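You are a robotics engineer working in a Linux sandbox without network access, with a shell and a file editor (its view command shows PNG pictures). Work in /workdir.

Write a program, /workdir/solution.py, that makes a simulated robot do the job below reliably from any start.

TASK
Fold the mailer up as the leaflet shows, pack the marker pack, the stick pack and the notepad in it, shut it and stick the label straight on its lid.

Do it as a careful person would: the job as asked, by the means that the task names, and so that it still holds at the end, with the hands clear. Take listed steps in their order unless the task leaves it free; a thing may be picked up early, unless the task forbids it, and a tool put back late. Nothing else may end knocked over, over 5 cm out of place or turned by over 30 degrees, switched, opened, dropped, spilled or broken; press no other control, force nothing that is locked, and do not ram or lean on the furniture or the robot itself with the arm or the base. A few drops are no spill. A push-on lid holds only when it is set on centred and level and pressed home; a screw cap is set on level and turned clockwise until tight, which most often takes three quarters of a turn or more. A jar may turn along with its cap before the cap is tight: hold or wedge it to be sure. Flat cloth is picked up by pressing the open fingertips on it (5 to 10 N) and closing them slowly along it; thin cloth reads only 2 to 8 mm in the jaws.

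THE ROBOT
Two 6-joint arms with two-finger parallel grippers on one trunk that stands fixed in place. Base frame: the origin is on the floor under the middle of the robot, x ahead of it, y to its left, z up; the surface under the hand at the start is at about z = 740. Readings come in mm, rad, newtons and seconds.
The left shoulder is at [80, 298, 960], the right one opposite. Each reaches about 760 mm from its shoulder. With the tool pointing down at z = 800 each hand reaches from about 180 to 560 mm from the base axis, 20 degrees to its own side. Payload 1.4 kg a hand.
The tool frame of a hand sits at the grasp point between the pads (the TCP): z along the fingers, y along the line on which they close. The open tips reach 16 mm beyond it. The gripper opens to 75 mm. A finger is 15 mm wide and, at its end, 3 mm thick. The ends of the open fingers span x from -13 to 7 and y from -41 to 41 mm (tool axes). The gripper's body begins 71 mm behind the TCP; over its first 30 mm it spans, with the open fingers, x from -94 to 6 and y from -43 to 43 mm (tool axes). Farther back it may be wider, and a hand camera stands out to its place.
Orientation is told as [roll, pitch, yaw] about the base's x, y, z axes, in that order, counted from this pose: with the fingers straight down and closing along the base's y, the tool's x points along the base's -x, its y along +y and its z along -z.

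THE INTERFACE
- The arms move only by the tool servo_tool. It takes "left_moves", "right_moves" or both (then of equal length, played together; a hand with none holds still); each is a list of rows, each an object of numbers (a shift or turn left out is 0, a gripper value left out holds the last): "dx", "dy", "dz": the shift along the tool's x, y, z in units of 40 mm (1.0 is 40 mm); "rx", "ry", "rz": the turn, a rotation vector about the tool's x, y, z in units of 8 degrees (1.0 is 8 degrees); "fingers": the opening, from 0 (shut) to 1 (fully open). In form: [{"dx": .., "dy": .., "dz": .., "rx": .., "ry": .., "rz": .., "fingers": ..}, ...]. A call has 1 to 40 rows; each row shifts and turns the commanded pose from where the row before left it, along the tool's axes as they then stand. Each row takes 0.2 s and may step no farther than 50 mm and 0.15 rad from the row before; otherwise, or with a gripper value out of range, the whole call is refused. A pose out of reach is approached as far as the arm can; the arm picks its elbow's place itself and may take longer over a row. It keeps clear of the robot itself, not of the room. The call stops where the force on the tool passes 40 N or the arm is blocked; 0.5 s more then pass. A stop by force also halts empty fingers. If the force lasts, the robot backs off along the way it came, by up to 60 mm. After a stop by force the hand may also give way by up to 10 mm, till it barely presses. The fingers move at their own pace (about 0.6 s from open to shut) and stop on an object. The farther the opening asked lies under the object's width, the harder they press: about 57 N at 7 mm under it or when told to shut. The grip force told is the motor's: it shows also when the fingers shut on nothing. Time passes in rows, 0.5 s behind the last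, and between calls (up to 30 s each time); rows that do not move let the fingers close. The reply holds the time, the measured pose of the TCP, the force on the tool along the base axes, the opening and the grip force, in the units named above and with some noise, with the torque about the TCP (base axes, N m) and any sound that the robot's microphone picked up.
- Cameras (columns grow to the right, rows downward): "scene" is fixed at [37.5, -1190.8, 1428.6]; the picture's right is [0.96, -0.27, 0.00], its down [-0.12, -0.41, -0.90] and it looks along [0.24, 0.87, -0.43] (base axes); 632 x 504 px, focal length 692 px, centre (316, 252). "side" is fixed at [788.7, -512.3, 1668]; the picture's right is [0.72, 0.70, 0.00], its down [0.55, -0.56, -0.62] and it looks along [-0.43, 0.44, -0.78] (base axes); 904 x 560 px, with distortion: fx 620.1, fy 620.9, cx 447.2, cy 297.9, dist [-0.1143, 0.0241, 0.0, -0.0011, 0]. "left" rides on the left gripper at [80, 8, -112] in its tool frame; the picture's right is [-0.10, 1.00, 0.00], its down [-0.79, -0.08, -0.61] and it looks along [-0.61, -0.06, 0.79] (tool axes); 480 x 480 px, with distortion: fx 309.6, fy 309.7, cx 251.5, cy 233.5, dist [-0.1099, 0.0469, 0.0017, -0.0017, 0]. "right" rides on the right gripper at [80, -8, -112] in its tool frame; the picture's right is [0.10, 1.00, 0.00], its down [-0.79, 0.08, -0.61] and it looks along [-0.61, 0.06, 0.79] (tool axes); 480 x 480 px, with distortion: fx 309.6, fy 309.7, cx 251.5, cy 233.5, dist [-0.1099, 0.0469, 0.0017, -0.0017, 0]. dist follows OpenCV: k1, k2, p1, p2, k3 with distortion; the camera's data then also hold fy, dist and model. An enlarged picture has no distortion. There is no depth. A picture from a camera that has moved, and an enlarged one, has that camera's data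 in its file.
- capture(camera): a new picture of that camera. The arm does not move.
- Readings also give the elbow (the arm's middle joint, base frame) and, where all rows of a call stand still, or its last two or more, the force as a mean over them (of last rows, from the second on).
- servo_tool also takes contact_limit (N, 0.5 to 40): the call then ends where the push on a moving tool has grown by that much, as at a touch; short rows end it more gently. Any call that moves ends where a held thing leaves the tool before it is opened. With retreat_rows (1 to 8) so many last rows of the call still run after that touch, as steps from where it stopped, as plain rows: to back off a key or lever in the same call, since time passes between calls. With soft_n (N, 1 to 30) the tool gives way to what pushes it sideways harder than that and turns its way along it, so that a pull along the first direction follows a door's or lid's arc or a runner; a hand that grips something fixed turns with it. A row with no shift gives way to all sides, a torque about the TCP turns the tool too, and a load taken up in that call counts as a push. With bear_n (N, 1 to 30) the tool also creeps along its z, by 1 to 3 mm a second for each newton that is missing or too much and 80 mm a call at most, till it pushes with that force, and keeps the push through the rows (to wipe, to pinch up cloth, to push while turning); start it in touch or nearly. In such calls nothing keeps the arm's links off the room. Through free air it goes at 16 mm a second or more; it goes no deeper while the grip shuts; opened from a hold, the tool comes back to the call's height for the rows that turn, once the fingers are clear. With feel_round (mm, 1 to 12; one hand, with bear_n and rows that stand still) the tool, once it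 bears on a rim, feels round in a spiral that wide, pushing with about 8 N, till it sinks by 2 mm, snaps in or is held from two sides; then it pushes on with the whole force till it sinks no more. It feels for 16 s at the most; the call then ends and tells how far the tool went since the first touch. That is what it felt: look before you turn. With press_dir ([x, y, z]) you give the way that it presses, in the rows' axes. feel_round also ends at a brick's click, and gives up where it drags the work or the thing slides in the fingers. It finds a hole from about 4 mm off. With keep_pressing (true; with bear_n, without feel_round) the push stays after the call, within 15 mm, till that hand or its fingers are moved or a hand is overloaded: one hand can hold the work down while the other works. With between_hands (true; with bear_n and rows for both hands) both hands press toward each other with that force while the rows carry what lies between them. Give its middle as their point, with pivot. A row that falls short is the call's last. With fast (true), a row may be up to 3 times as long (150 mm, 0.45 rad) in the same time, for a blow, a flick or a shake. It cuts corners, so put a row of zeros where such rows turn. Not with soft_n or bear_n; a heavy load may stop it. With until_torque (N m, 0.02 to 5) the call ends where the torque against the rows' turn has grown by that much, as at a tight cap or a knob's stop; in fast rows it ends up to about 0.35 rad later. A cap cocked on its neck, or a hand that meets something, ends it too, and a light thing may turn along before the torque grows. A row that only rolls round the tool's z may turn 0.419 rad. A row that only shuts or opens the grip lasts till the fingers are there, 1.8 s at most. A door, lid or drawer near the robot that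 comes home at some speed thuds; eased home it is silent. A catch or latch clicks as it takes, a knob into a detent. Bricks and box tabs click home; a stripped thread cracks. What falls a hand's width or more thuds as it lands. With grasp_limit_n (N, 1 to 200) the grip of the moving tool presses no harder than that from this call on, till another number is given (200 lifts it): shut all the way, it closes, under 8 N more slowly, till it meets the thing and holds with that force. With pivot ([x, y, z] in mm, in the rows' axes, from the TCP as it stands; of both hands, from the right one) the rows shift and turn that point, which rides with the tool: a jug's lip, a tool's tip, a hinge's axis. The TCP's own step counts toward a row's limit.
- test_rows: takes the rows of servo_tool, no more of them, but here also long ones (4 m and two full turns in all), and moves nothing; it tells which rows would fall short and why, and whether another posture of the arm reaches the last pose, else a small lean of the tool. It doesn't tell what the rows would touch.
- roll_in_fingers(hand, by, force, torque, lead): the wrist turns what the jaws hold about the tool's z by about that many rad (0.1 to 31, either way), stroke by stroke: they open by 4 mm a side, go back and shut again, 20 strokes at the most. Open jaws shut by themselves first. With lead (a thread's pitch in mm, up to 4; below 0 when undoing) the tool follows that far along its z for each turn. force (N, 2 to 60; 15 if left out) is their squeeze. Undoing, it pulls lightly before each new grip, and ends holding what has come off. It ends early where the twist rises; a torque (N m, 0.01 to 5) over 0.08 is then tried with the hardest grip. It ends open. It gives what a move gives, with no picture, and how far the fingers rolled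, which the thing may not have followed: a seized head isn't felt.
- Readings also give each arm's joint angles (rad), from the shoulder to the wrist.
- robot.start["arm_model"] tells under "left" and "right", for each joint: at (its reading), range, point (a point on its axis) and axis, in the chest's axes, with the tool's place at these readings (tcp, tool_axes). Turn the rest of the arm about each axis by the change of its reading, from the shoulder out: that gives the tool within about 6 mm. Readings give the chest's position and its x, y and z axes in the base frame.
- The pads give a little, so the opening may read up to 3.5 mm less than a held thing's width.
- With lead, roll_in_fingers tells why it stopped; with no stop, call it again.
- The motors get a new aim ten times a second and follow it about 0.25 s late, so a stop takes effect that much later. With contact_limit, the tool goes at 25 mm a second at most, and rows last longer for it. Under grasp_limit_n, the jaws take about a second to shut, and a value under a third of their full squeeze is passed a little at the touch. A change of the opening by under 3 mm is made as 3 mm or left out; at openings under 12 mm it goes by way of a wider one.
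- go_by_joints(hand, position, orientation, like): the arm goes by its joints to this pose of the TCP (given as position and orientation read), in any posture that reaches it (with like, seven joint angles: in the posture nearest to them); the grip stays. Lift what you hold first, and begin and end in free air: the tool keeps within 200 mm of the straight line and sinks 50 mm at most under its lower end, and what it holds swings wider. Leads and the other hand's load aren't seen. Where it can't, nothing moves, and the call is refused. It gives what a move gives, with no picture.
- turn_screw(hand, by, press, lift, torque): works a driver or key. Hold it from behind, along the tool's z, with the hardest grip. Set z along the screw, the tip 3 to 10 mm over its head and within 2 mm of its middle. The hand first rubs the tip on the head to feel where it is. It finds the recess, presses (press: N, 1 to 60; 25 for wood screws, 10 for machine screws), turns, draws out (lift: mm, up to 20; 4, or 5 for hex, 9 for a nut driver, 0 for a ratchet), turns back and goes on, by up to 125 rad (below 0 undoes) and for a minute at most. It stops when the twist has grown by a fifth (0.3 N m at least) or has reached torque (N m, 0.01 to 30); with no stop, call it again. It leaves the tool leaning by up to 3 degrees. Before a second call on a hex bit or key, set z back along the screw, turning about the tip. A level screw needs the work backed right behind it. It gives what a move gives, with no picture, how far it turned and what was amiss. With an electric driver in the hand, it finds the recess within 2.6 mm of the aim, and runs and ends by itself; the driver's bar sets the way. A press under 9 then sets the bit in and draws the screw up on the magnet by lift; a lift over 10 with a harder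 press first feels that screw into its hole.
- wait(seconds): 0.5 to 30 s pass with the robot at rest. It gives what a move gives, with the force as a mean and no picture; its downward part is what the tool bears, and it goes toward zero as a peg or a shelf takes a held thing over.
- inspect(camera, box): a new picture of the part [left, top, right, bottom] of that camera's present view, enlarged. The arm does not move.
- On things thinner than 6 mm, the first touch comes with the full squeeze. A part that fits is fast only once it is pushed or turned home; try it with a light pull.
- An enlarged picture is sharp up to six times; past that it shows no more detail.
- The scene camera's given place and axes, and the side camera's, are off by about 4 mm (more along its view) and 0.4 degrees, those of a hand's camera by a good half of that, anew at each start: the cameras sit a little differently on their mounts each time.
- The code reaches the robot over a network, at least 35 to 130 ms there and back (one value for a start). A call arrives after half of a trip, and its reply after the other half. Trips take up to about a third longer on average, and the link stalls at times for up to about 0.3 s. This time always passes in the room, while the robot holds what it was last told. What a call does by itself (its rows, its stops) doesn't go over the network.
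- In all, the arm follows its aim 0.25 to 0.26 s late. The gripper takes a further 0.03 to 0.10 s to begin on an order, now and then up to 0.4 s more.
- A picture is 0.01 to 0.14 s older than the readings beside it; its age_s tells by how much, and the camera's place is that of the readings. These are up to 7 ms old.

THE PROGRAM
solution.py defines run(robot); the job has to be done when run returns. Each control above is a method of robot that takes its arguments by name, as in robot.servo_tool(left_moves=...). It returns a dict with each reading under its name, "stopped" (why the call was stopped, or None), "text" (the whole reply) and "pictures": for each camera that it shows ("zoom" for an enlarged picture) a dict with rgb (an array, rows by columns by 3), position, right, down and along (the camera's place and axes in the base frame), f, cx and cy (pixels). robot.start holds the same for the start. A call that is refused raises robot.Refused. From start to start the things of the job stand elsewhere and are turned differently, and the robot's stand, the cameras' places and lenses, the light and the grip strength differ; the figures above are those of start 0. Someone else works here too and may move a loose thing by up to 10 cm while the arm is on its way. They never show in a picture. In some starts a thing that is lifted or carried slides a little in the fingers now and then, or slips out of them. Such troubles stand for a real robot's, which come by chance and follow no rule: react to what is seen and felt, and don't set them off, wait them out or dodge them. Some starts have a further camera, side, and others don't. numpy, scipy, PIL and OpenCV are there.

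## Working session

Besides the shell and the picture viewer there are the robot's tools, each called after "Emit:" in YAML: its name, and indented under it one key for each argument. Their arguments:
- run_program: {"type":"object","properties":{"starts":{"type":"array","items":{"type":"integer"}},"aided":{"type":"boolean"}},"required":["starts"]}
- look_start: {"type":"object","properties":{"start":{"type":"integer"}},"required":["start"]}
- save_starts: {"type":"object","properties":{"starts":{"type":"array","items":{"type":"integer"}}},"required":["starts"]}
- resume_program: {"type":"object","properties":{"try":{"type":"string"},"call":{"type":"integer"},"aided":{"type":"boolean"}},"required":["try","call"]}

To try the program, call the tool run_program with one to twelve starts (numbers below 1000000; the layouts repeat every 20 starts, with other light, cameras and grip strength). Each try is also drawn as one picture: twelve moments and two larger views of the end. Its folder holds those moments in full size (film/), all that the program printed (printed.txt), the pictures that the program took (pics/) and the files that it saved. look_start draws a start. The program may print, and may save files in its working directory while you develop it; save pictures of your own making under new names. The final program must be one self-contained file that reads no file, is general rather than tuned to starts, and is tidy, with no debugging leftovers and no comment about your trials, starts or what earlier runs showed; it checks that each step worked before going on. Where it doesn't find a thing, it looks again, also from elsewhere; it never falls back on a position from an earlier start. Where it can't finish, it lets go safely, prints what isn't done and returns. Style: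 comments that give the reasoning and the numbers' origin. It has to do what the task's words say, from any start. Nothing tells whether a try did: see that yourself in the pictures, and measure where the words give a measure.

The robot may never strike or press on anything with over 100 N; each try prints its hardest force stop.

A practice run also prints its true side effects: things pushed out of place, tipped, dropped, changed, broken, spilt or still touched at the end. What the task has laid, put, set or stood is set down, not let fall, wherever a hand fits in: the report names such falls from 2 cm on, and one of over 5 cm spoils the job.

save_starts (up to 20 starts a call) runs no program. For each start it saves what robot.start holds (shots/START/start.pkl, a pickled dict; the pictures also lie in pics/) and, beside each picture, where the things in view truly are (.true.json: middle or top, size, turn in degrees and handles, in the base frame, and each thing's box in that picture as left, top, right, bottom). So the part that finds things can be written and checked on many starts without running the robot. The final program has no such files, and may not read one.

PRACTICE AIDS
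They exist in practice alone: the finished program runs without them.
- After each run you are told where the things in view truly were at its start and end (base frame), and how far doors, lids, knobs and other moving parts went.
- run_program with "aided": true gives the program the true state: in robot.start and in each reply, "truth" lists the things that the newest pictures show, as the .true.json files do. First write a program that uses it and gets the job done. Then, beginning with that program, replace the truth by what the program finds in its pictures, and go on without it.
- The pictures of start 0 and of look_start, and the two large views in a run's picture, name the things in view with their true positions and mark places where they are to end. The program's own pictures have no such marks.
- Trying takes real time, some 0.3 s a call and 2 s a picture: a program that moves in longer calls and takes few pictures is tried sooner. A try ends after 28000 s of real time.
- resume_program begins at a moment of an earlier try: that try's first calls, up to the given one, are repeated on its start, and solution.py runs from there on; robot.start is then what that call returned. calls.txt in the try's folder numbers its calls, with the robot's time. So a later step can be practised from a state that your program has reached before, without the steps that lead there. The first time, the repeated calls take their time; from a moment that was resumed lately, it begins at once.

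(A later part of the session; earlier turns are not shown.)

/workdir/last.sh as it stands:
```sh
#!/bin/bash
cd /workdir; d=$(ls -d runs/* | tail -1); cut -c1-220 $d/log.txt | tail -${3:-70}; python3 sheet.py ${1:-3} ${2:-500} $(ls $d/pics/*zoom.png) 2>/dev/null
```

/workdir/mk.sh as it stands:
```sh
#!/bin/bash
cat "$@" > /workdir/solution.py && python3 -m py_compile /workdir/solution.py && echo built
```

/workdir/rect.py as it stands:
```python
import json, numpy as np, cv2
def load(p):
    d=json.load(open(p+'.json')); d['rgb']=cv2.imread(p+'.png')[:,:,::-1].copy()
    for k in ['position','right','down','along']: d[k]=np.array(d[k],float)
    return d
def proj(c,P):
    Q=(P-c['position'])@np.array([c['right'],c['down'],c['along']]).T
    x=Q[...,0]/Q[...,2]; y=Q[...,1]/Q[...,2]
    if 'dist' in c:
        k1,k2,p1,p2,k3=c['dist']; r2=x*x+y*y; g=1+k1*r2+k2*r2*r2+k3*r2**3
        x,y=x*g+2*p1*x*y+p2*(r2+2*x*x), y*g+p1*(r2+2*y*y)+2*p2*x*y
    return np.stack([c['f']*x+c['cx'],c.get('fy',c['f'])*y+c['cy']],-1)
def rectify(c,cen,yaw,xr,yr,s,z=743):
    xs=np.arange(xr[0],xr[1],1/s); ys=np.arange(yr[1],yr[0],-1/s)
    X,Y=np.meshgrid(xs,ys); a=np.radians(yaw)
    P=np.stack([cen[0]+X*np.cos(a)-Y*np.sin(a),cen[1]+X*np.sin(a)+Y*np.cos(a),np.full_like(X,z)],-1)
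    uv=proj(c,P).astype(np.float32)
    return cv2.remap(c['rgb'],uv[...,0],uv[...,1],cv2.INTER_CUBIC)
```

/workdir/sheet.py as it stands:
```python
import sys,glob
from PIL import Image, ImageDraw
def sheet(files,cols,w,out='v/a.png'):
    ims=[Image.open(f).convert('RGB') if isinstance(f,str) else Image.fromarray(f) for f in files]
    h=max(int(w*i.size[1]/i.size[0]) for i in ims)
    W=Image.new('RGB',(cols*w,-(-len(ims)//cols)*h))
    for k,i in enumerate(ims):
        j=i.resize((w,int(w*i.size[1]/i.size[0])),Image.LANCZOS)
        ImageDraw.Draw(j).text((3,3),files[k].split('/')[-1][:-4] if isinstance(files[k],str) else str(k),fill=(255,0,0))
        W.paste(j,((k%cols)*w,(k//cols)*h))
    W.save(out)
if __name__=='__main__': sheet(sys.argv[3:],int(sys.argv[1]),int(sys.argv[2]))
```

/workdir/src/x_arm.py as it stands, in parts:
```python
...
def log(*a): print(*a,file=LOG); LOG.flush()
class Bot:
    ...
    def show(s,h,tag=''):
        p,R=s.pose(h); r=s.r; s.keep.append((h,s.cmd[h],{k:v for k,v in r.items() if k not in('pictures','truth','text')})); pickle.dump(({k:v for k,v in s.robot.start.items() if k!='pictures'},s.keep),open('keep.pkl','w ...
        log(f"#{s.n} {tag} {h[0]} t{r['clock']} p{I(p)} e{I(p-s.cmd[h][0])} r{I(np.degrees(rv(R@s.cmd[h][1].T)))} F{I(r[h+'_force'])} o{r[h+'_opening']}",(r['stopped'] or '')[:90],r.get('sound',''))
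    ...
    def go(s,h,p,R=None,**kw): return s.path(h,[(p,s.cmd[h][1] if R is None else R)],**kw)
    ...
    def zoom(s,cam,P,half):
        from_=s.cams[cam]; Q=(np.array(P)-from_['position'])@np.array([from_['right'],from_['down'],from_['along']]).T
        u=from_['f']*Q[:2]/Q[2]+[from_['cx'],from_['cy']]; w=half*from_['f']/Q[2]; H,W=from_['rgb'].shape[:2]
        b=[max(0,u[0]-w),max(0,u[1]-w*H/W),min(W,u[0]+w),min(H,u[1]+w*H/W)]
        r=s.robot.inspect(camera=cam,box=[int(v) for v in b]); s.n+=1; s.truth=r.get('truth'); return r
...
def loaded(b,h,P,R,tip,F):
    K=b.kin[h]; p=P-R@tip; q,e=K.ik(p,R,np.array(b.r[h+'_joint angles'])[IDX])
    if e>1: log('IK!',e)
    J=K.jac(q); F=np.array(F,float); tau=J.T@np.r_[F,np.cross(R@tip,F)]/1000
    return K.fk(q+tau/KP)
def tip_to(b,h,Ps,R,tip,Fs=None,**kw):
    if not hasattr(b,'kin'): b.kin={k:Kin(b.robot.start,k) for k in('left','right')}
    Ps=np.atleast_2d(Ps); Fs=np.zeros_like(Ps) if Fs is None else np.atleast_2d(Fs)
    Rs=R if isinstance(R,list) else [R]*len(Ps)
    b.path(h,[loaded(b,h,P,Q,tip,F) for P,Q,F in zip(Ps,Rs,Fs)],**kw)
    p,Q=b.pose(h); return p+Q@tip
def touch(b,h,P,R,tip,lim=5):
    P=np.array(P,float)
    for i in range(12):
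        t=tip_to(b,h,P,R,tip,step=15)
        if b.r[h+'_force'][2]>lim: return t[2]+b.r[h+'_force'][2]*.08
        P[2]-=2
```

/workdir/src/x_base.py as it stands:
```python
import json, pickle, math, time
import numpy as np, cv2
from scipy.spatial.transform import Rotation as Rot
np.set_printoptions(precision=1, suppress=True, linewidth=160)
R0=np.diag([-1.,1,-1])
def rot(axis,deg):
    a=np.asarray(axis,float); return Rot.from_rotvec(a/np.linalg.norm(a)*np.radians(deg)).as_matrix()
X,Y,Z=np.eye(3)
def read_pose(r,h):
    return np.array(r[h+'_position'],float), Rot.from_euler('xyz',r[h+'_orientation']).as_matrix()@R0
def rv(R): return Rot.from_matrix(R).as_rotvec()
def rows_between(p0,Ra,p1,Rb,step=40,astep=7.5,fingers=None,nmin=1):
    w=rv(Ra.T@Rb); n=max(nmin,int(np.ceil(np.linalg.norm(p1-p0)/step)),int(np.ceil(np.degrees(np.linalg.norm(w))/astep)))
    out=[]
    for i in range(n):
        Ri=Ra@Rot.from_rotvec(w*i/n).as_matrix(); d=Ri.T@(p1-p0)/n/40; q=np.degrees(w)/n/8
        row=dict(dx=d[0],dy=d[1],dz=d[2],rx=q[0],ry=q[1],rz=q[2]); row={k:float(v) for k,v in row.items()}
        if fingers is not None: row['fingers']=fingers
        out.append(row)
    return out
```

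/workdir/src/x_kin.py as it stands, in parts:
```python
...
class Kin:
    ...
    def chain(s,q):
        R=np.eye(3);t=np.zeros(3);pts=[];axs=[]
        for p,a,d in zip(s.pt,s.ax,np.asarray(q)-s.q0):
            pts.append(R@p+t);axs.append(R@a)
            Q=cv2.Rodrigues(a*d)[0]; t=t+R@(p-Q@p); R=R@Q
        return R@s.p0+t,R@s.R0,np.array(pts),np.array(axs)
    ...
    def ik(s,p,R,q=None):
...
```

```bash
cd /workdir
cat > exp.py <<'EOF'
def run(robot):
    b=Bot(robot); b.cams=robot.start['pictures']
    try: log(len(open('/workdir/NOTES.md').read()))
    except Exception as e: log('noread',e)
    Rm=rot(Z,-94); O=np.array([441,41,740.]); M=lambda x,y,z:O+Rm@[x,y,z]
    mx,my=Rm[:,0],Rm[:,1]
    def snap(): b.zoom('scene',M(-40,-70,30),150); b.ang()
    def ang(n): return [t['now'] for t in b.truth if t['name']=='mailer '+n][0]
    b.go('left',[300,300,930],R0)
    Rr=rot(my,25)@rot(Z,-4)@R0; ht=np.array([0,0,16.])
    tip_to(b,'right',M(70,20,60),Rr,ht,fingers=0); z=touch(b,'right',M(70,20,4),Rr,ht)
    tip_to(b,'right',M(70,20,z-741),Rr,ht,[0,0,-30])
    Rl=rot(mx,10)@rot(Z,-94)@R0
    tip=np.array([0,-37.5,16.])   # outer finger
    x=-55
    def arc(a,r=64):
        c,s=np.cos(np.radians(a)),np.sin(np.radians(a)); return M(x,-64.5-r*c,z0+r*s+1)
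    def f(a,P):
        c,s=np.cos(np.radians(a)),np.sin(np.radians(a)); return P*(my*c-Z*s)+3*(my*s+Z*c)
    for P in (13,18):
        tip_to(b,'left',M(x,-140,40),Rl,tip)
        z0=touch(b,'left',M(x,-140,1),Rl,tip)-740; log('z0',z0)
        t=tip_to(b,'left',M(x,-129,z0),Rl,tip,7*my-7*Z,step=6); log(Rm.T@(t-O))
        t=tip_to(b,'left',M(x,-129,z0),Rl,tip,P*my-7*Z,step=6); log(Rm.T@(t-O))
        t=tip_to(b,'left',M(x,-129,z0),Rl,tip,P*my+2*Z,step=1); log(Rm.T@(t-O))
        b.zoom('side',M(0,-60,30),200); b.ang()
        for a in (8,16,25,40):
            t=tip_to(b,'left',arc(a),Rl,tip,f(a,P),step=4); log(Rm.T@(t-O))
        if ang('front wall')>20: break
    else: return
    snap()
    tip_to(b,'left',[arc(a) for a in (55,70)],Rl,tip,[f(55,8),f(70,3)],step=6)
    tip_to(b,'left',arc(75,50),Rl,tip,f(75,0),step=6)
    for a in (90,120,150,170):
        t=tip_to(b,'left',[arc(q,50) for q in (a-15,a)],Rl,tip,[f(q,0) for q in (a-15,a)],step=10); log(Rm.T@(t-O))
    snap()
    for T in (0,5,20,30):
        tip_to(b,'left',[arc(q,50) for q in range(90,171,10)]+[arc(175,50)],Rl,tip,[f(q,0) for q in range(90,171,10)]+[f(175,0)*3],step=20) if T else 0
        for k in range(1+(T==30)*2):
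            if T: robot.wait(seconds=T)
        tip_to(b,'left',[arc(q,50) for q in range(170,59,-10)],Rl,tip,step=20)
        log('held',T); b.truth=robot.wait(seconds=1)['truth']; b.last=0; b.ang()
    snap()
EOF
./mk.sh src/x_base.py src/x_kin.py src/x_arm.py exp.py
```

```text
built
```

Emit:
run_program:
  starts: [19]
  aided: true

```text
start 19: the program ran to its end; ended at 36 s after 28 calls; force stops 0; side effects: wj mailer is still touched; picture: runs/017_start19/film.png
truly, at the start (base frame, mm): mailer middle [441.0, 41.0, 741.0], turned -94.0 degrees; marker pack middle [404.0, 420.0, 750.0], turned 45.0 degrees; mailer inside top [445.0, 41.0, 743.0], turned -94.0 degrees; stick pack middle [544.0, 448.0, 750.0], turned 0.0 degrees; notepad middle [583.0, 337.0, 749.0], turned 23.0 degrees; label middle [503.0, -336.0, 815.0], turned -74.0 degrees; mailer right front ear middle [337.0, -81.0, 741.0], turned to -0.0 degrees (shut 90.0, open 0.0); mailer front wall middle [345.0, 48.0, 741.0], turned to 0.0 degrees (shut 90.0, open 0.0); mailer right outer wall middle [432.0, -95.0, 741.0], turned to 0.0 degrees (shut 90.0, open 0.0); mailer right wall top middle [429.0, -131.0, 741.0], turned to 0.0 degrees (shut 90.0, open 0.0); mailer right inner wall middle [427.0, -166.0, 741.0], turned to 0.0 degrees (shut 90.0, open 0.0); mailer left front ear middle [355.0, 176.0, 741.0], turned to -0.0 degrees (shut 90.0, open 0.0); mailer right back ear middle [527.0, -94.0, 741.0], turned to 0.0 degrees (shut 90.0, open 0.0); mailer back wall middle [538.0, 34.0, 741.0], turned to -0.0 degrees (shut 90.0, open 0.0); mailer left outer wall middle [451.0, 177.0, 741.0], turned to 0.0 degrees (shut 90.0, open 0.0); mailer left wall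 top middle [453.0, 212.0, 741.0], turned to 0.0 degrees (shut 90.0, open 0.0)
truly, at the end (base frame, mm): mailer middle [462.0, 38.0, 741.0], turned -103.0 degrees; marker pack middle [404.0, 420.0, 750.0], turned 45.0 degrees; mailer inside top [465.0, 38.0, 743.0], turned -103.0 degrees; stick pack middle [544.0, 448.0, 750.0], turned 0.0 degrees; notepad middle [583.0, 337.0, 749.0], turned 23.0 degrees; label middle [503.0, -336.0, 815.0], turned -74.0 degrees; mailer right outer wall middle [431.0, -94.0, 742.0], turned to 0.0 degrees (shut 90.0, open 0.0); mailer right back ear middle [525.0, -108.0, 742.0], turned to 0.0 degrees (shut 90.0, open 0.0); mailer right wall top middle [423.0, -129.0, 742.0], turned to -0.0 degrees (shut 90.0, open 0.0); mailer front wall middle [368.0, 60.0, 742.0], turned to 0.0 degrees (shut 90.0, open 0.0); mailer back wall middle [556.0, 17.0, 742.0], turned to 0.0 degrees (shut 90.0, open 0.0); mailer right front ear middle [340.0, -65.0, 742.0], turned to 0.0 degrees (shut 90.0, open 0.0); mailer left front ear middle [398.0, 185.0, 742.0], turned to 0.0 degrees (shut 90.0, open 0.0); mailer right inner wall middle [415.0, -163.0, 742.0], turned to -0.0 degrees (shut 90.0, open 0.0); mailer left outer wall middle [492.0, 171.0, 742.0], turned to 0.1 degrees (shut 90.0, open 0.0); mailer left wall top middle [500.0, 206.0, 742.0], turned to 0.0 degrees (shut 90.0, open 0.0)
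truly, parts that move: mailer right front ear turns from 90 (shut) to 0 (open) degrees: -0 at the start, -0 to -0 on the way, 0 at the end; mailer front wall turns from 90 (shut) to 0 (open) degrees: 0 at the start, 0 to 1.7 on the way, 0 at the end; mailer right outer wall turns from 90 (shut) to 0 (open) degrees: 0 at the start, 0 to 0.1 on the way, 0 at the end; mailer right wall top turns from 90 (shut) to 0 (open) degrees: 0 at the start, 0 to 0 on the way, -0 at the end; mailer right inner wall turns from 90 (shut) to 0 (open) degrees: 0 at the start, 0 to 0 on the way, -0 at the end; mailer left front ear turns from 90 (shut) to 0 (open) degrees: -0 at the start, -0 to -0 on the way, 0 at the end; mailer right back ear turns from 90 (shut) to 0 (open) degrees: 0 at the start, 0 to 0 on the way, 0 at the end; mailer back wall turns from 90 (shut) to 0 (open) degrees: -0 at the start, -0 to -0 on the way, 0 at the end
```

```bash
cd /workdir && ./last.sh 3 500 90
```

```text
3668
#1  l t2.0 p(297,302,932) e(-3,2,2) r(0,1,-1) F(0,1,0) o75.0  
      >  [(441, 41, 741, -94, 0)]
#2  r t3.7 p(456,-40,814) e(1,-3,0) r(-2,0,-1) F(-4,-2,1) o0.0  
#3  r t5.1 p(454,-38,762) e(-2,-1,3) r(0,1,0) F(-3,-2,5) o0.0  
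#4  r t5.8 p(453,-38,761) e(-3,-1,4) r(0,1,0) F(-1,-2,6) o0.0  
#5  r t6.8 p(450,-41,754) e(2,35,31) r(11,2,-3) F(0,1,27) o0.0  
#6  l t10.2 p(338,104,804) e(-1,1,1) r(0,0,1) F(-1,2,0) o75.0  
#7  l t11.3 p(338,104,765) e(-1,1,2) r(0,1,0) F(-1,0,2) o75.0  
#8  l t12.1 p(338,103,764) e(-1,0,3) r(0,0,0) F(0,0,6) o75.0  
z0 2.2767458369570477
#9  l t14.0 p(354,101,765) e(-22,10,-4) r(2,5,1) F(-9,3,6) o75.0  
[ -53.9 -124.7    2.5]
#10  l t15.6 p(366,104,769) e(-33,20,-10) r(4,8,1) F(-8,4,2) o75.0  
      > FW=1 [(449, 40, 741, -97, 0)]
[ -59.4 -111.8    4.7]
#11  l t17.6 p(371,106,772) e(-31,19,-12) r(4,8,1) F(-9,5,-2) o75.0  
      > FW=2 [(453, 39, 741, -99, 0)]
[ -62.  -106.8    6.8]
#13  l t18.8 p(394,92,788) e(-9,6,-5) r(1,3,0) F(1,-1,-2) o75.0  
      >  [(454, 39, 741, -100, 0)]
[-49.3 -80.   20.4]
#14  l t19.8 p(405,85,800) e(1,-1,-1) r(0,0,0) F(0,-1,-3) o75.0  
[-41.7 -67.1  30.7]
#15  l t20.7 p(407,85,807) e(1,-1,-2) r(0,0,0) F(0,0,-2) o75.0  
[-41.9 -65.1  37.5]
#16  l t21.9 p(412,87,818) e(1,1,-1) r(0,-1,1) F(1,-1,-3) o75.0  
[-43.8 -61.5  49.1]
#17  l t22.8 p(343,101,803) e(4,-2,1) r(0,-1,-1) F(2,-2,-1) o75.0  
#18  l t24.0 p(338,105,767) e(-1,2,3) r(1,0,0) F(0,-1,2) o75.0  
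#19  l t24.7 p(339,104,764) e(0,0,3) r(0,0,0) F(0,0,4) o75.0  
#20  l t25.7 p(339,104,764) e(-1,1,5) r(0,0,0) F(-1,0,9) o74.9  
z0 2.4097366593988454
#21  l t27.6 p(369,94,769) e(-7,3,0) r(0,2,1) F(-6,1,2) o75.0  
[ -47.8 -108.2    3.8]
#22  l t29.8 p(412,80,786) e(-5,1,-2) r(0,1,0) F(0,0,0) o75.0  
      >  [(462, 38, 741, -103, 0)]
[-37.  -58.4  15.6]
#23  l t31.7 p(419,81,792) e(0,0,-2) r(-1,0,0) F(2,-2,-2) o75.0  
[-39.2 -50.3  20.2]
#25  l t32.9 p(422,80,801) e(1,0,-2) r(0,0,0) F(0,0,-2) o75.0  
[-38.7 -47.8  29.3]
#26  l t33.9 p(422,80,809) e(1,0,-1) r(0,0,0) F(0,0,-2) o75.0  
[-38.5 -47.   37.3]
#27  l t35.0 p(424,81,816) e(1,1,-1) r(0,0,0) F(1,-2,-2) o75.0  
[-39.2 -46.1  44.6]
#28  l t36.0 p(426,80,824) e(2,0,0) r(0,-1,0) F(1,-1,-3) o75.0  
[-38.6 -44.8  53.3]
```

```bash
cd /workdir
cat >> src/x_arm.py <<'EOF'
def both(b,L,Rr,n,**kw):
    rows={}
    for h,(P,R,tip,F) in (('left',L),('right',Rr)):
        p,Q=loaded(b,h,P,R,tip,F); rows[h+'_moves']=rows_between(*b.cmd[h],p,Q,1e3,1e3,None,n); b.cmd[h]=(p,Q)
    b.r=b.robot.servo_tool(**rows,**kw); b.n+=1; b.show('left'); b.show('right'); b.truth=b.r.get('truth'); b.ang()
def frame(b):
    t=[t for t in b.truth if t['name']=='mailer'][0]; Rm=rot(Z,t['yaw']); O=np.array([*t['centre'][:2],740.])
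    return Rm,O,(lambda x,y,z:O+Rm@[x,y,z])
EOF
cat > exp.py <<'EOF'
def run(robot):
    b=Bot(robot); b.cams=robot.start['pictures']; b.truth=robot.start['truth']
    def ang(n): return [t['now'] for t in b.truth if t['name']=='mailer '+n][0]
    Rm,O,M=frame(b); mx,my=Rm[:,0],Rm[:,1]
    b.go('left',[300,300,930],R0)
    Rr=rot(my,35)@Rm@rot(Z,90)@R0; ht=np.array([0,0,16.]); x=-20
    H=M(x,50,0)
    tip_to(b,'right',H+60*Z,Rr,ht,fingers=0); z=touch(b,'right',H+4*Z,Rr,ht); H[2]=z-1
    tip_to(b,'right',H,Rr,ht,[0,0,-25])
    tip=np.array([0,-37.5,16.])   # outer finger
    for P,tilt,rows in ((8,6,1),(12,6,1),(16,6,1),(16,15,1)):
        log('=====',P,tilt,rows)
        Rm,O,M=frame(b); mx,my=Rm[:,0],Rm[:,1]
        Rl=rot(mx,tilt)@Rm@R0
        def arc(a,r=64):
            c,s=np.cos(np.radians(a)),np.sin(np.radians(a)); return M(x,-64.5-r*c,z0+r*s)
        def f(a,P):
            c,s=np.cos(np.radians(a)),np.sin(np.radians(a)); return P*(my*c-Z*s)+4*(my*s+Z*c)
        tip_to(b,'left',M(x,-138,40),Rl,tip)
        z0=touch(b,'left',M(x,-138,1),Rl,tip,7)-740; log('z0',z0)
        t=tip_to(b,'left',M(x,-129,z0),Rl,tip,8*my-7*Z,step=8); log(Rm.T@(t-O))
        both(b,(M(x,-129,z0),Rl,tip,(P+2)*my-6*Z),(H,Rr,ht,-(P-3)*my-25*Z),4)
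        b.zoom('scene',M(x,-120,15),50); b.ang()
        t=tip_to(b,'left',[arc(0),arc(15),arc(30)],Rl,tip,[f(0,P)-4*Z,f(15,P),f(30,P)],step=30); log(Rm.T@(t-O))
        b.zoom('scene',M(x,-120,15),50); b.ang()
        if ang('front wall')>15: break
        both(b,(M(x,-138,40),Rl,tip,0*Z),(H,Rr,ht,-25*Z),4)
EOF
./mk.sh src/x_base.py src/x_kin.py src/x_arm.py exp.py
```

```text
built
```

Emit:
run_program:
  starts: [19]
  aided: true

```text
start 19: the program ran to its end; ended at 47 s after 45 calls; force stops 0; side effects: wj mailer is still touched; picture: runs/018_start19/film.png
truly, at the start (base frame, mm): mailer middle [441.0, 41.0, 741.0], turned -94.0 degrees; marker pack middle [404.0, 420.0, 750.0], turned 45.0 degrees; mailer inside top [445.0, 41.0, 743.0], turned -94.0 degrees; stick pack middle [544.0, 448.0, 750.0], turned 0.0 degrees; notepad middle [583.0, 337.0, 749.0], turned 23.0 degrees; label middle [503.0, -336.0, 815.0], turned -74.0 degrees; mailer right front ear middle [337.0, -81.0, 741.0], turned to -0.0 degrees (shut 90.0, open 0.0); mailer front wall middle [345.0, 48.0, 741.0], turned to 0.0 degrees (shut 90.0, open 0.0); mailer right outer wall middle [432.0, -95.0, 741.0], turned to 0.0 degrees (shut 90.0, open 0.0); mailer right wall top middle [429.0, -131.0, 741.0], turned to 0.0 degrees (shut 90.0, open 0.0); mailer right inner wall middle [427.0, -166.0, 741.0], turned to 0.0 degrees (shut 90.0, open 0.0); mailer left front ear middle [355.0, 176.0, 741.0], turned to -0.0 degrees (shut 90.0, open 0.0); mailer right back ear middle [527.0, -94.0, 741.0], turned to 0.0 degrees (shut 90.0, open 0.0); mailer back wall middle [538.0, 34.0, 741.0], turned to -0.0 degrees (shut 90.0, open 0.0); mailer left outer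 wall middle [451.0, 177.0, 741.0], turned to 0.0 degrees (shut 90.0, open 0.0); mailer left wall top middle [453.0, 212.0, 741.0], turned to 0.0 degrees (shut 90.0, open 0.0)
truly, at the end (base frame, mm): mailer middle [429.0, 39.0, 741.0], turned -98.0 degrees; marker pack middle [404.0, 420.0, 750.0], turned 45.0 degrees; mailer inside top [433.0, 38.0, 743.0], turned -98.0 degrees; stick pack middle [544.0, 448.0, 750.0], turned 0.0 degrees; notepad middle [583.0, 337.0, 749.0], turned 23.0 degrees; label middle [503.0, -336.0, 815.0], turned -74.0 degrees; mailer back wall middle [525.0, 25.0, 742.0], turned to 0.0 degrees (shut 90.0, open 0.0); mailer front wall middle [334.0, 52.0, 744.0], turned to 3.6 degrees (shut 90.0, open 0.0); mailer left front ear middle [353.0, 179.0, 744.0], turned to 0.2 degrees (shut 90.0, open 0.0); mailer left back ear middle [541.0, 153.0, 742.0], turned to 0.0 degrees (shut 90.0, open 0.0); mailer left outer wall middle [448.0, 173.0, 742.0], turned to 0.2 degrees (shut 90.0, open 0.0); mailer lid middle [619.0, 12.0, 742.0], turned to -0.0 degrees (shut 90.0, open 0.0); mailer right back ear middle [506.0, -102.0, 742.0], turned to 0.0 degrees (shut 90.0, open 0.0); mailer right outer wall middle [411.0, -96.0, 742.0], turned to 0.2 degrees (shut 90.0, open 0.0); mailer right front ear middle [317.0, -76.0, 744.0], turned to 0.2 degrees (shut 90.0, open 0.0); mailer left wall top middle [453.0, 209.0, 742.0], turned to -0.1 degrees (shut 90.0, open 0.0)
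truly, parts that move: mailer right front ear turns from 90 (shut) to 0 (open) degrees: -0 at the start, -0 to 0.4 on the way, 0.2 at the end; mailer front wall turns from 90 (shut) to 0 (open) degrees: 0 at the start, 0 to 15 on the way, 3.6 at the end; mailer right outer wall turns from 90 (shut) to 0 (open) degrees: 0 at the start, 0 to 0.5 on the way, 0.2 at the end; mailer right wall top turns from 90 (shut) to 0 (open) degrees: 0 at the start, 0 to 0 on the way, 0 at the end; mailer right inner wall turns from 90 (shut) to 0 (open) degrees: 0 at the start, 0 to 0 on the way, 0 at the end; mailer left front ear turns from 90 (shut) to 0 (open) degrees: -0 at the start, -0 to 0.3 on the way, 0.2 at the end; mailer right back ear turns from 90 (shut) to 0 (open) degrees: 0 at the start, 0 to 0 on the way, 0 at the end; mailer back wall turns from 90 (shut) to 0 (open) degrees: -0 at the start, -0 to 2.2 on the way, 0 at the end
```

```bash
cd /workdir && ./last.sh 4 400 90
```

```text
#1  l t2.0 p(297,302,932) e(-3,2,2) r(0,1,-1) F(0,1,0) o75.0  
      >  [(441, 41, 741, -94, 0)]
#2  r t4.3 p(494,49,814) e(2,0,0) r(-1,0,0) F(-1,0,2) o0.0  
#3  r t5.7 p(489,49,762) e(-3,1,5) r(0,1,0) F(-2,-3,6) o0.0  
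#4  r t6.6 p(486,45,754) e(5,39,40) r(13,2,-1) F(-2,-2,24) o0.0  
      >  [(442, 42, 741, -94, 0)]
===== 8 6 1
#5  l t9.8 p(338,73,801) e(-3,4,2) r(0,1,2) F(-4,4,3) o74.9  
#6  l t11.0 p(341,72,763) e(0,3,2) r(1,0,1) F(0,0,2) o75.0  
#7  l t11.7 p(342,71,761) e(1,2,2) r(0,0,1) F(2,-1,5) o74.9  
#8  l t12.5 p(342,71,761) e(1,2,4) r(0,0,1) F(-1,2,7) o74.9  
#9  l t13.2 p(342,72,761) e(1,2,6) r(0,0,1) F(1,0,12) o74.9  
z0 1.926336295626811
#10  l t15.0 p(355,70,763) e(-27,14,-3) r(3,7,1) F(-7,2,4) o75.0  
      >  [(442, 41, 741, -94, 0)]
[ -22.3 -124.5    2.3]
#11  l t16.3 p(355,70,763) e(-34,16,-6) r(3,9,2) F(-11,4,3) o75.0  
#11  r t16.3 p(484,45,753) e(23,38,39) r(13,-3,-1) F(2,-3,24) o0.0  
#13  l t17.5 p(366,79,788) e(-29,22,-14) r(5,7,-1) F(-4,2,-16) o74.6  
      >  [(440, 40, 741, -94, 0)]
[ -34.5 -114.    27.7]
      >  [(439, 40, 741, -94, 0)]
#15  l t18.9 p(344,79,795) e(3,10,-5) r(3,-1,1) F(11,-3,-13) o75.0  
#15  r t18.9 p(477,40,754) e(-4,33,40) r(11,5,-3) F(1,1,29) o0.0  
      >  [(431, 37, 741, -95, 0)]
===== 12 6 1
#16  l t19.7 p(328,72,799) e(-3,6,-1) r(2,0,1) F(0,-2,-2) o74.9  
#17  l t20.9 p(329,68,765) e(-2,2,4) r(1,0,1) F(0,1,2) o75.0  
#18  l t21.6 p(330,66,762) e(-1,1,3) r(0,0,1) F(0,0,1) o75.0  
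#19  l t22.4 p(330,66,761) e(-1,1,5) r(0,0,1) F(-2,1,6) o74.9  
#20  l t23.1 p(331,67,761) e(0,1,6) r(0,0,1) F(-2,1,12) o74.9  
z0 1.966492006987437
#21  l t24.9 p(344,65,762) e(-26,13,-3) r(2,6,2) F(-10,4,4) o75.0  
      >  [(432, 36, 741, -95, 0)]
[ -20.1 -124.1    2. ]
#22  l t26.3 p(346,65,763) e(-47,20,-11) r(3,12,2) F(-8,-3,7) o75.0  
#22  r t26.3 p(472,40,752) e(26,32,36) r(10,-3,-2) F(7,-3,26) o0.0  
#24  l t27.5 p(350,67,786) e(-47,19,-20) r(4,12,1) F(-11,1,-14) o75.0  
      > FW=13 BW=2 [(432, 38, 744, -96, 2)]
[ -24.3 -118.9   26.4]
#26  l t28.9 p(330,70,800) e(-1,4,0) r(1,1,-1) F(3,-3,-3) o74.9  
#26  r t28.9 p(475,38,754) e(-6,31,41) r(11,5,-1) F(-3,-1,27) o0.0  
      >  [(429, 37, 741, -96, 0)]
===== 16 6 1
#27  l t29.6 p(329,70,800) e(-1,3,0) r(1,0,0) F(3,-2,-2) o75.0  
#28  l t30.8 p(329,68,764) e(0,1,3) r(1,0,0) F(0,0,2) o75.0  
#29  l t31.5 p(330,68,762) e(1,0,3) r(0,0,0) F(-1,1,5) o75.0  
#30  l t32.3 p(330,68,761) e(1,1,4) r(0,0,0) F(0,0,8) o74.9  
z0 1.8902073225664253
#31  l t34.0 p(343,66,763) e(-26,13,-3) r(3,6,2) F(-8,2,5) o75.0  
[ -20.3 -124.2    2.2]
#32  l t35.4 p(346,66,764) e(-61,25,-18) r(4,16,3) F(-20,3,1) o75.0  
#32  r t35.4 p(468,39,751) e(37,30,33) r(10,-6,-3) F(9,-1,27) o0.0  
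#34  l t36.6 p(351,68,786) e(-57,25,-25) r(4,14,1) F(-14,1,-15) o75.0  
      > FW=15 BW=1 [(431, 39, 743, -98, 1)]
[ -24.6 -116.3   25.7]
      > FW=15 BW=2 [(431, 39, 743, -98, 1)]
#36  l t38.0 p(331,71,799) e(1,3,-1) r(1,0,-1) F(3,-1,-1) o75.0  
#36  r t38.0 p(473,38,754) e(-8,32,41) r(11,5,-1) F(-1,-2,27) o0.0  
      >  [(429, 39, 741, -98, 0)]
===== 16 15 1
#37  l t39.0 p(322,76,803) e(-5,3,-2) r(1,2,0) F(2,-4,-1) o75.0  
#38  l t40.1 p(325,76,768) e(-2,2,2) r(1,1,0) F(0,0,5) o75.0  
#39  l t40.9 p(325,76,768) e(-2,2,3) r(1,1,0) F(-1,0,8) o75.0  
z0 3.6304520272085483
#40  l t42.4 p(340,70,770) e(-21,11,-6) r(2,5,1) F(-9,2,4) o75.0  
[ -18.2 -124.4    4.3]
#41  l t43.9 p(343,70,772) e(-52,24,-24) r(4,14,2) F(-18,2,1) o75.0  
#41  r t43.9 p(467,39,751) e(35,29,32) r(10,-6,-3) F(9,-3,26) o0.0  
#43  l t45.1 p(356,73,800) e(-42,25,-24) r(5,12,-1) F(-11,5,-11) o73.9  
      > FW=4 [(429, 39, 741, -98, 0)]
[ -26.2 -108.7   34. ]
#45  l t46.5 p(332,73,806) e(5,-1,1) r(0,-1,0) F(2,-3,-2) o75.0  
#45  r t46.5 p(473,38,754) e(-8,31,41) r(12,5,0) F(-1,-1,27) o0.0  
```

View /workdir/v/a.png

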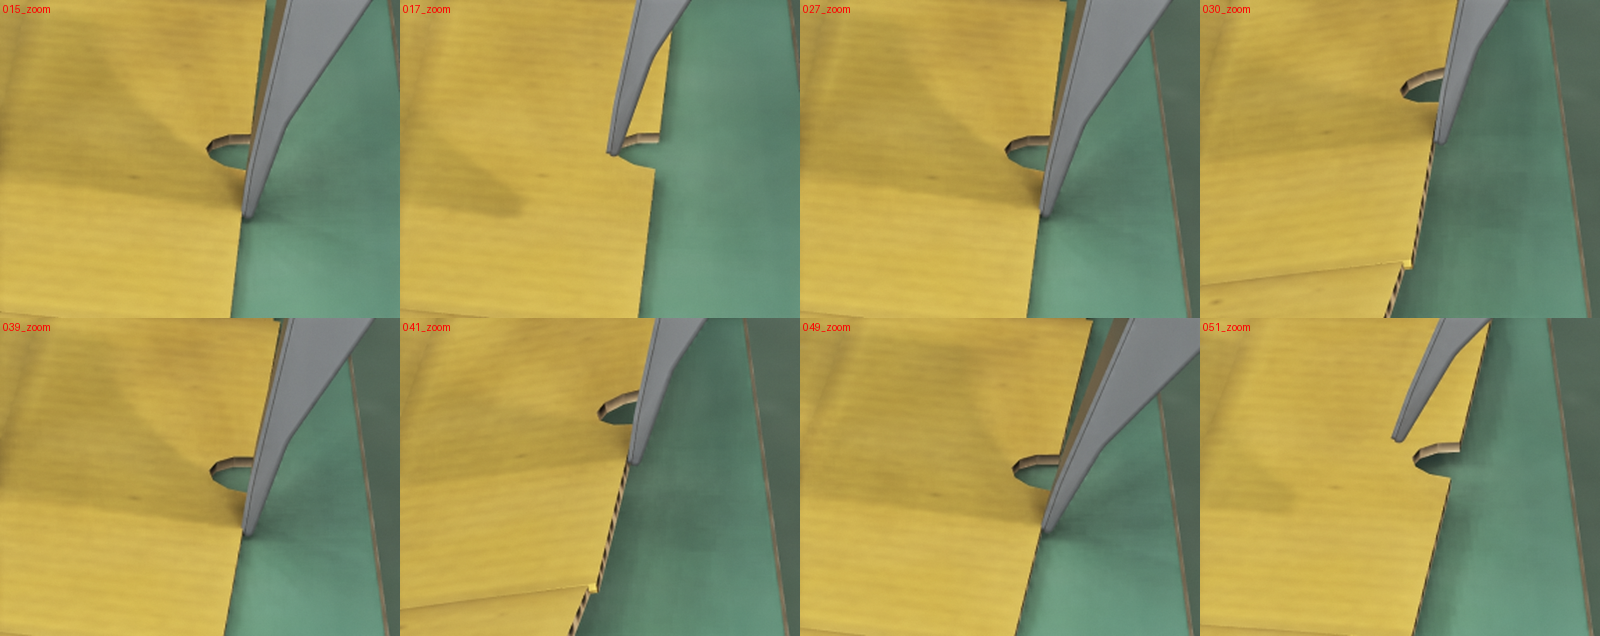

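```bash
cd /workdir && ls runs/018_start19/film | head -30; python3 -c "
from PIL import Image
import glob
for f in sorted(glob.glob('runs/018_start19/film/*'))[:3]: print(f,Image.open(f).size)
"
```

```text
00_0s.png
01_6s.png
02_11s.png
03_11s.png
04_16s.png
05_22s.png
06_27s.png
07_34s.png
08_40s.png
09_40s.png
10_45s.png
11_47s.png
runs/018_start19/film/00_0s.png (640, 400)
runs/018_start19/film/01_6s.png (640, 400)
runs/018_start19/film/02_11s.png (640, 400)
```

View /workdir/runs/018_start19/film.png

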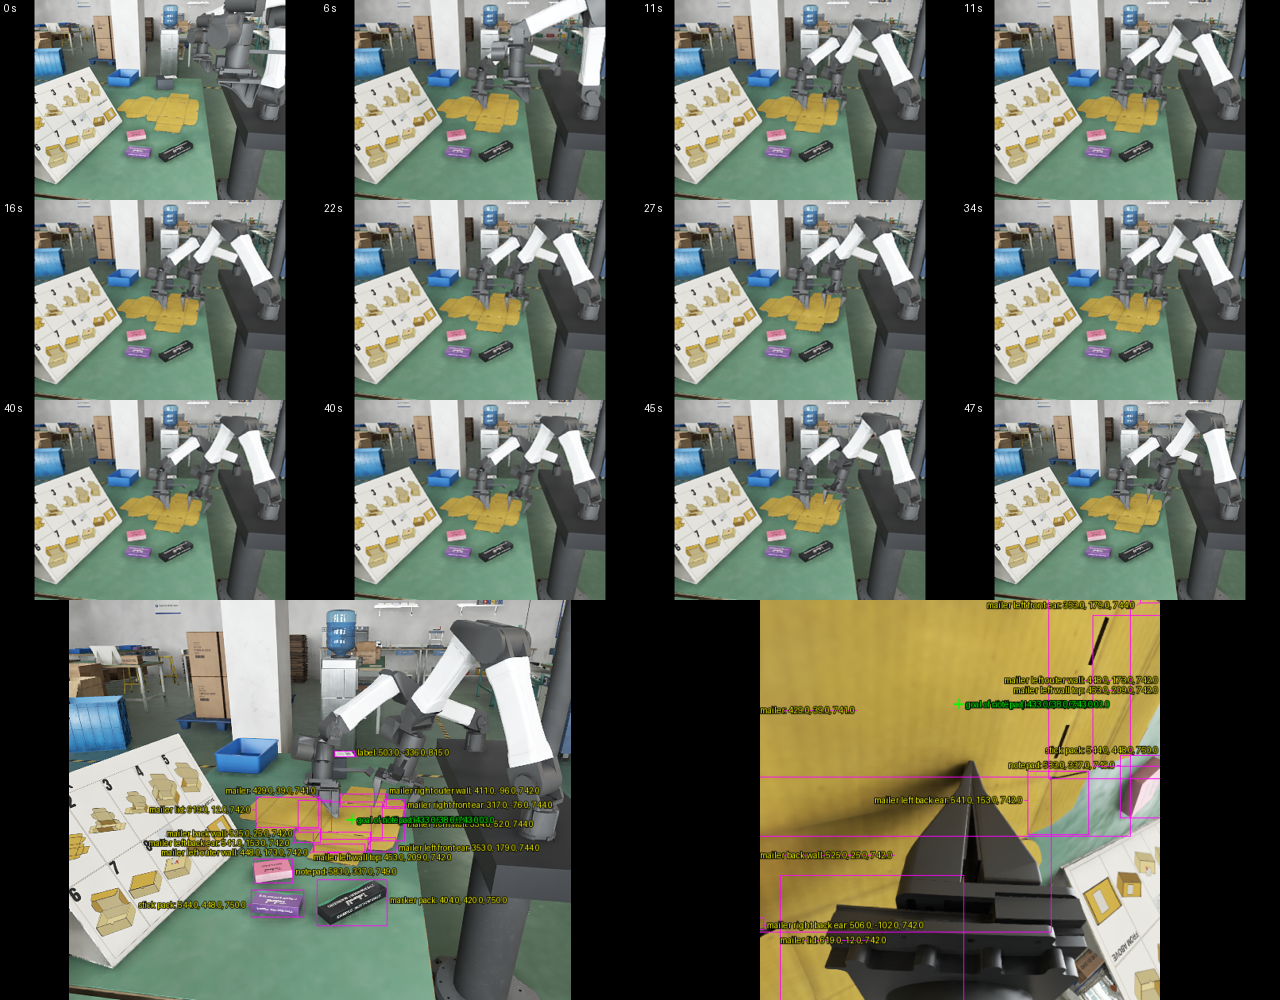

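```bash
cd /workdir && python3 - <<'EOF'
import pickle
exec(open('src/x_base.py').read()); exec(open('src/x_kin.py').read())
st=pickle.load(open('shots/19/start.pkl','rb'))
for h in('left','right'):
    K=Kin(st,h); q,e=K.ik(np.array([400,300*(1 if h=='left' else -1),800.]),R0)
    p,R,pts,axs=K.chain(q); print(h,np.degrees(q),e); print(np.c_[pts,axs]); print(np.degrees(K.lim).T)
EOF
python3 - <<'EOF'
import cv2,glob
im=cv2.imread(sorted(glob.glob('/workdir/runs/018_start19/pics/000_side.png'))[0]); print(im.shape)
EOF
ls runs/ | head -30
```

```text
left [ -0.   35.  101.3  43.7  90.   -0. ] 0.0027650070905025164
[[  59.9  299.9  919.1    0.     0.    -1. ]
 [  79.9  299.8  960.    -0.     1.     0. ]
 [ 231.4  299.9 1176.1   -0.     1.     0. ]
 [ 444.   300.  1040.4   -0.     1.    -0. ]
 [ 483.5  300.1  966.3    1.     0.     0. ]
 [ 444.   300.   931.1    0.    -0.     1. ]]
[[-148.  -88.    2.  -88.    2. -118.]
 [ 173.  118.  175.   88.  178.  118.]]
right [  0.   35.  101.3  43.6  90.    0. ] 0.00025549062389205985
[[  59.9 -300.1  919.1    0.     0.     1. ]
 [  79.9 -300.1  960.    -0.     1.     0. ]
 [ 231.4 -300.  1176.1   -0.     1.     0. ]
 [ 444.  -300.1 1040.3   -0.     1.     0. ]
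 [ 483.5 -300.   966.3   -1.    -0.    -0. ]
 [ 444.  -300.   931.     0.    -0.    -1. ]]
[[-148.  -88.    2.  -88.    2. -118.]
 [ 173.  118.  175.   88.  178.  118.]]
(560, 904, 3)
002_start8
003_start3
004_start18
005_start18
006_start18
008_start19
009_start19
010_start19
011_start19
012_start19
013_start19
014_start19
015_start19
016_start19
017_start19
018_start19
```

View /workdir/runs/018_start19/pics/000_side.png

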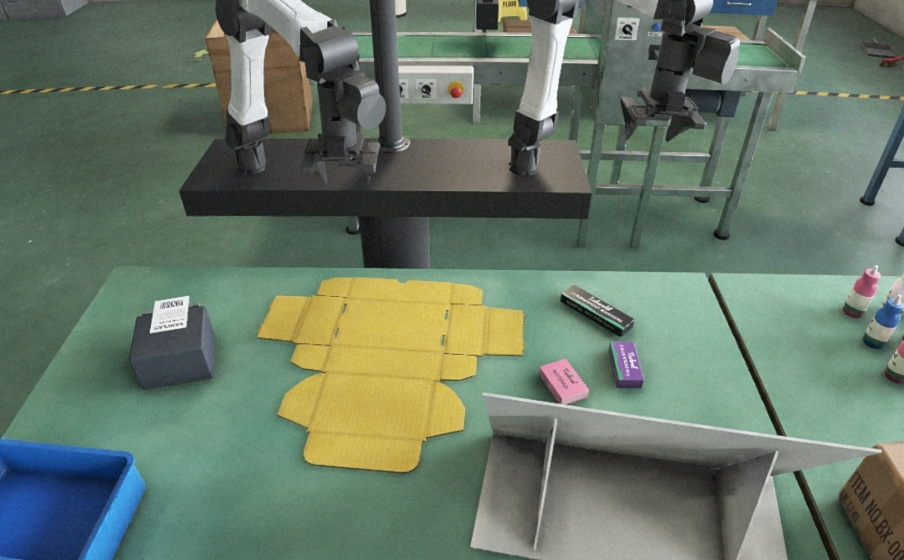

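```bash
cd /workdir && cat > lay.py <<'EOF'
import pickle,json,glob,numpy as np,cv2
from rect import load,proj
tiles=[]
half=[(0,-128.8),(135,-125),(160.5,-111.5),(160.5,-66),(242,-60),(242,60),(160.5,66),(160.5,111.5),(135,124.5),(100,129),(116,143),(148.3,185.5),(148.3,228),(92.5,247.5),(87.7,303),(68,313)]
out=np.array(half+[(-x,y) for x,y in half[::-1]])
s=0.3
for n in range(20):
    T={}; cams=[]
    for f in glob.glob(f'shots/{n}/pics/*.true.json'):
        for t in json.load(open(f))['things']: T[t['name']]=t
    f=glob.glob(f'shots/{n}/pics/*side.png')[0][:-4]; c=load(f)
    xs=np.arange(1000,-20,-1/s); ys=np.arange(650,-650,-1/s); Yg,Xg=np.meshgrid(ys,xs)
    uv=proj(c,np.stack([Xg,Yg,np.full_like(Xg,740)],-1)).astype(np.float32)
    im=cv2.remap(c['rgb'],uv[...,0],uv[...,1],cv2.INTER_LINEAR)[:,:,::-1].copy()
    px=lambda P:np.int32(np.c_[(650-P[:,1])*s,(1000-P[:,0])*s])
    def put(P,t,col):
        a=np.radians(t['yaw']); R=np.array([[np.cos(a),-np.sin(a)],[np.sin(a),np.cos(a)]]); cv2.polylines(im,[px(P@R.T+t['centre'][:2])],True,col,1)
    put(out,T['mailer'],(0,0,255))
    for k in('marker pack','stick pack','notepad','label'):
        if k in T: w,h=T[k]['size'][:2]; put(np.array([[-w,-h],[w,-h],[w,h],[-w,h]])/2,T[k],(255,0,255))
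    for y in(300,-300): cv2.circle(im,tuple(px(np.array([[60,y]]))[0]),int(530*s),(255,255,255),1)
    m=T['mailer']; cv2.putText(im,f"{n}: {m['centre'][0]:.0f},{m['centre'][1]:.0f},{m['yaw']:.0f}",(3,14),0,.5,(0,255,255),2)
    tiles.append(im)
cv2.imwrite('v/a.png',np.vstack([np.hstack(tiles[i:i+5]) for i in range(0,20,5)]))
EOF
python3 lay.py
```

```text
(no output)
```

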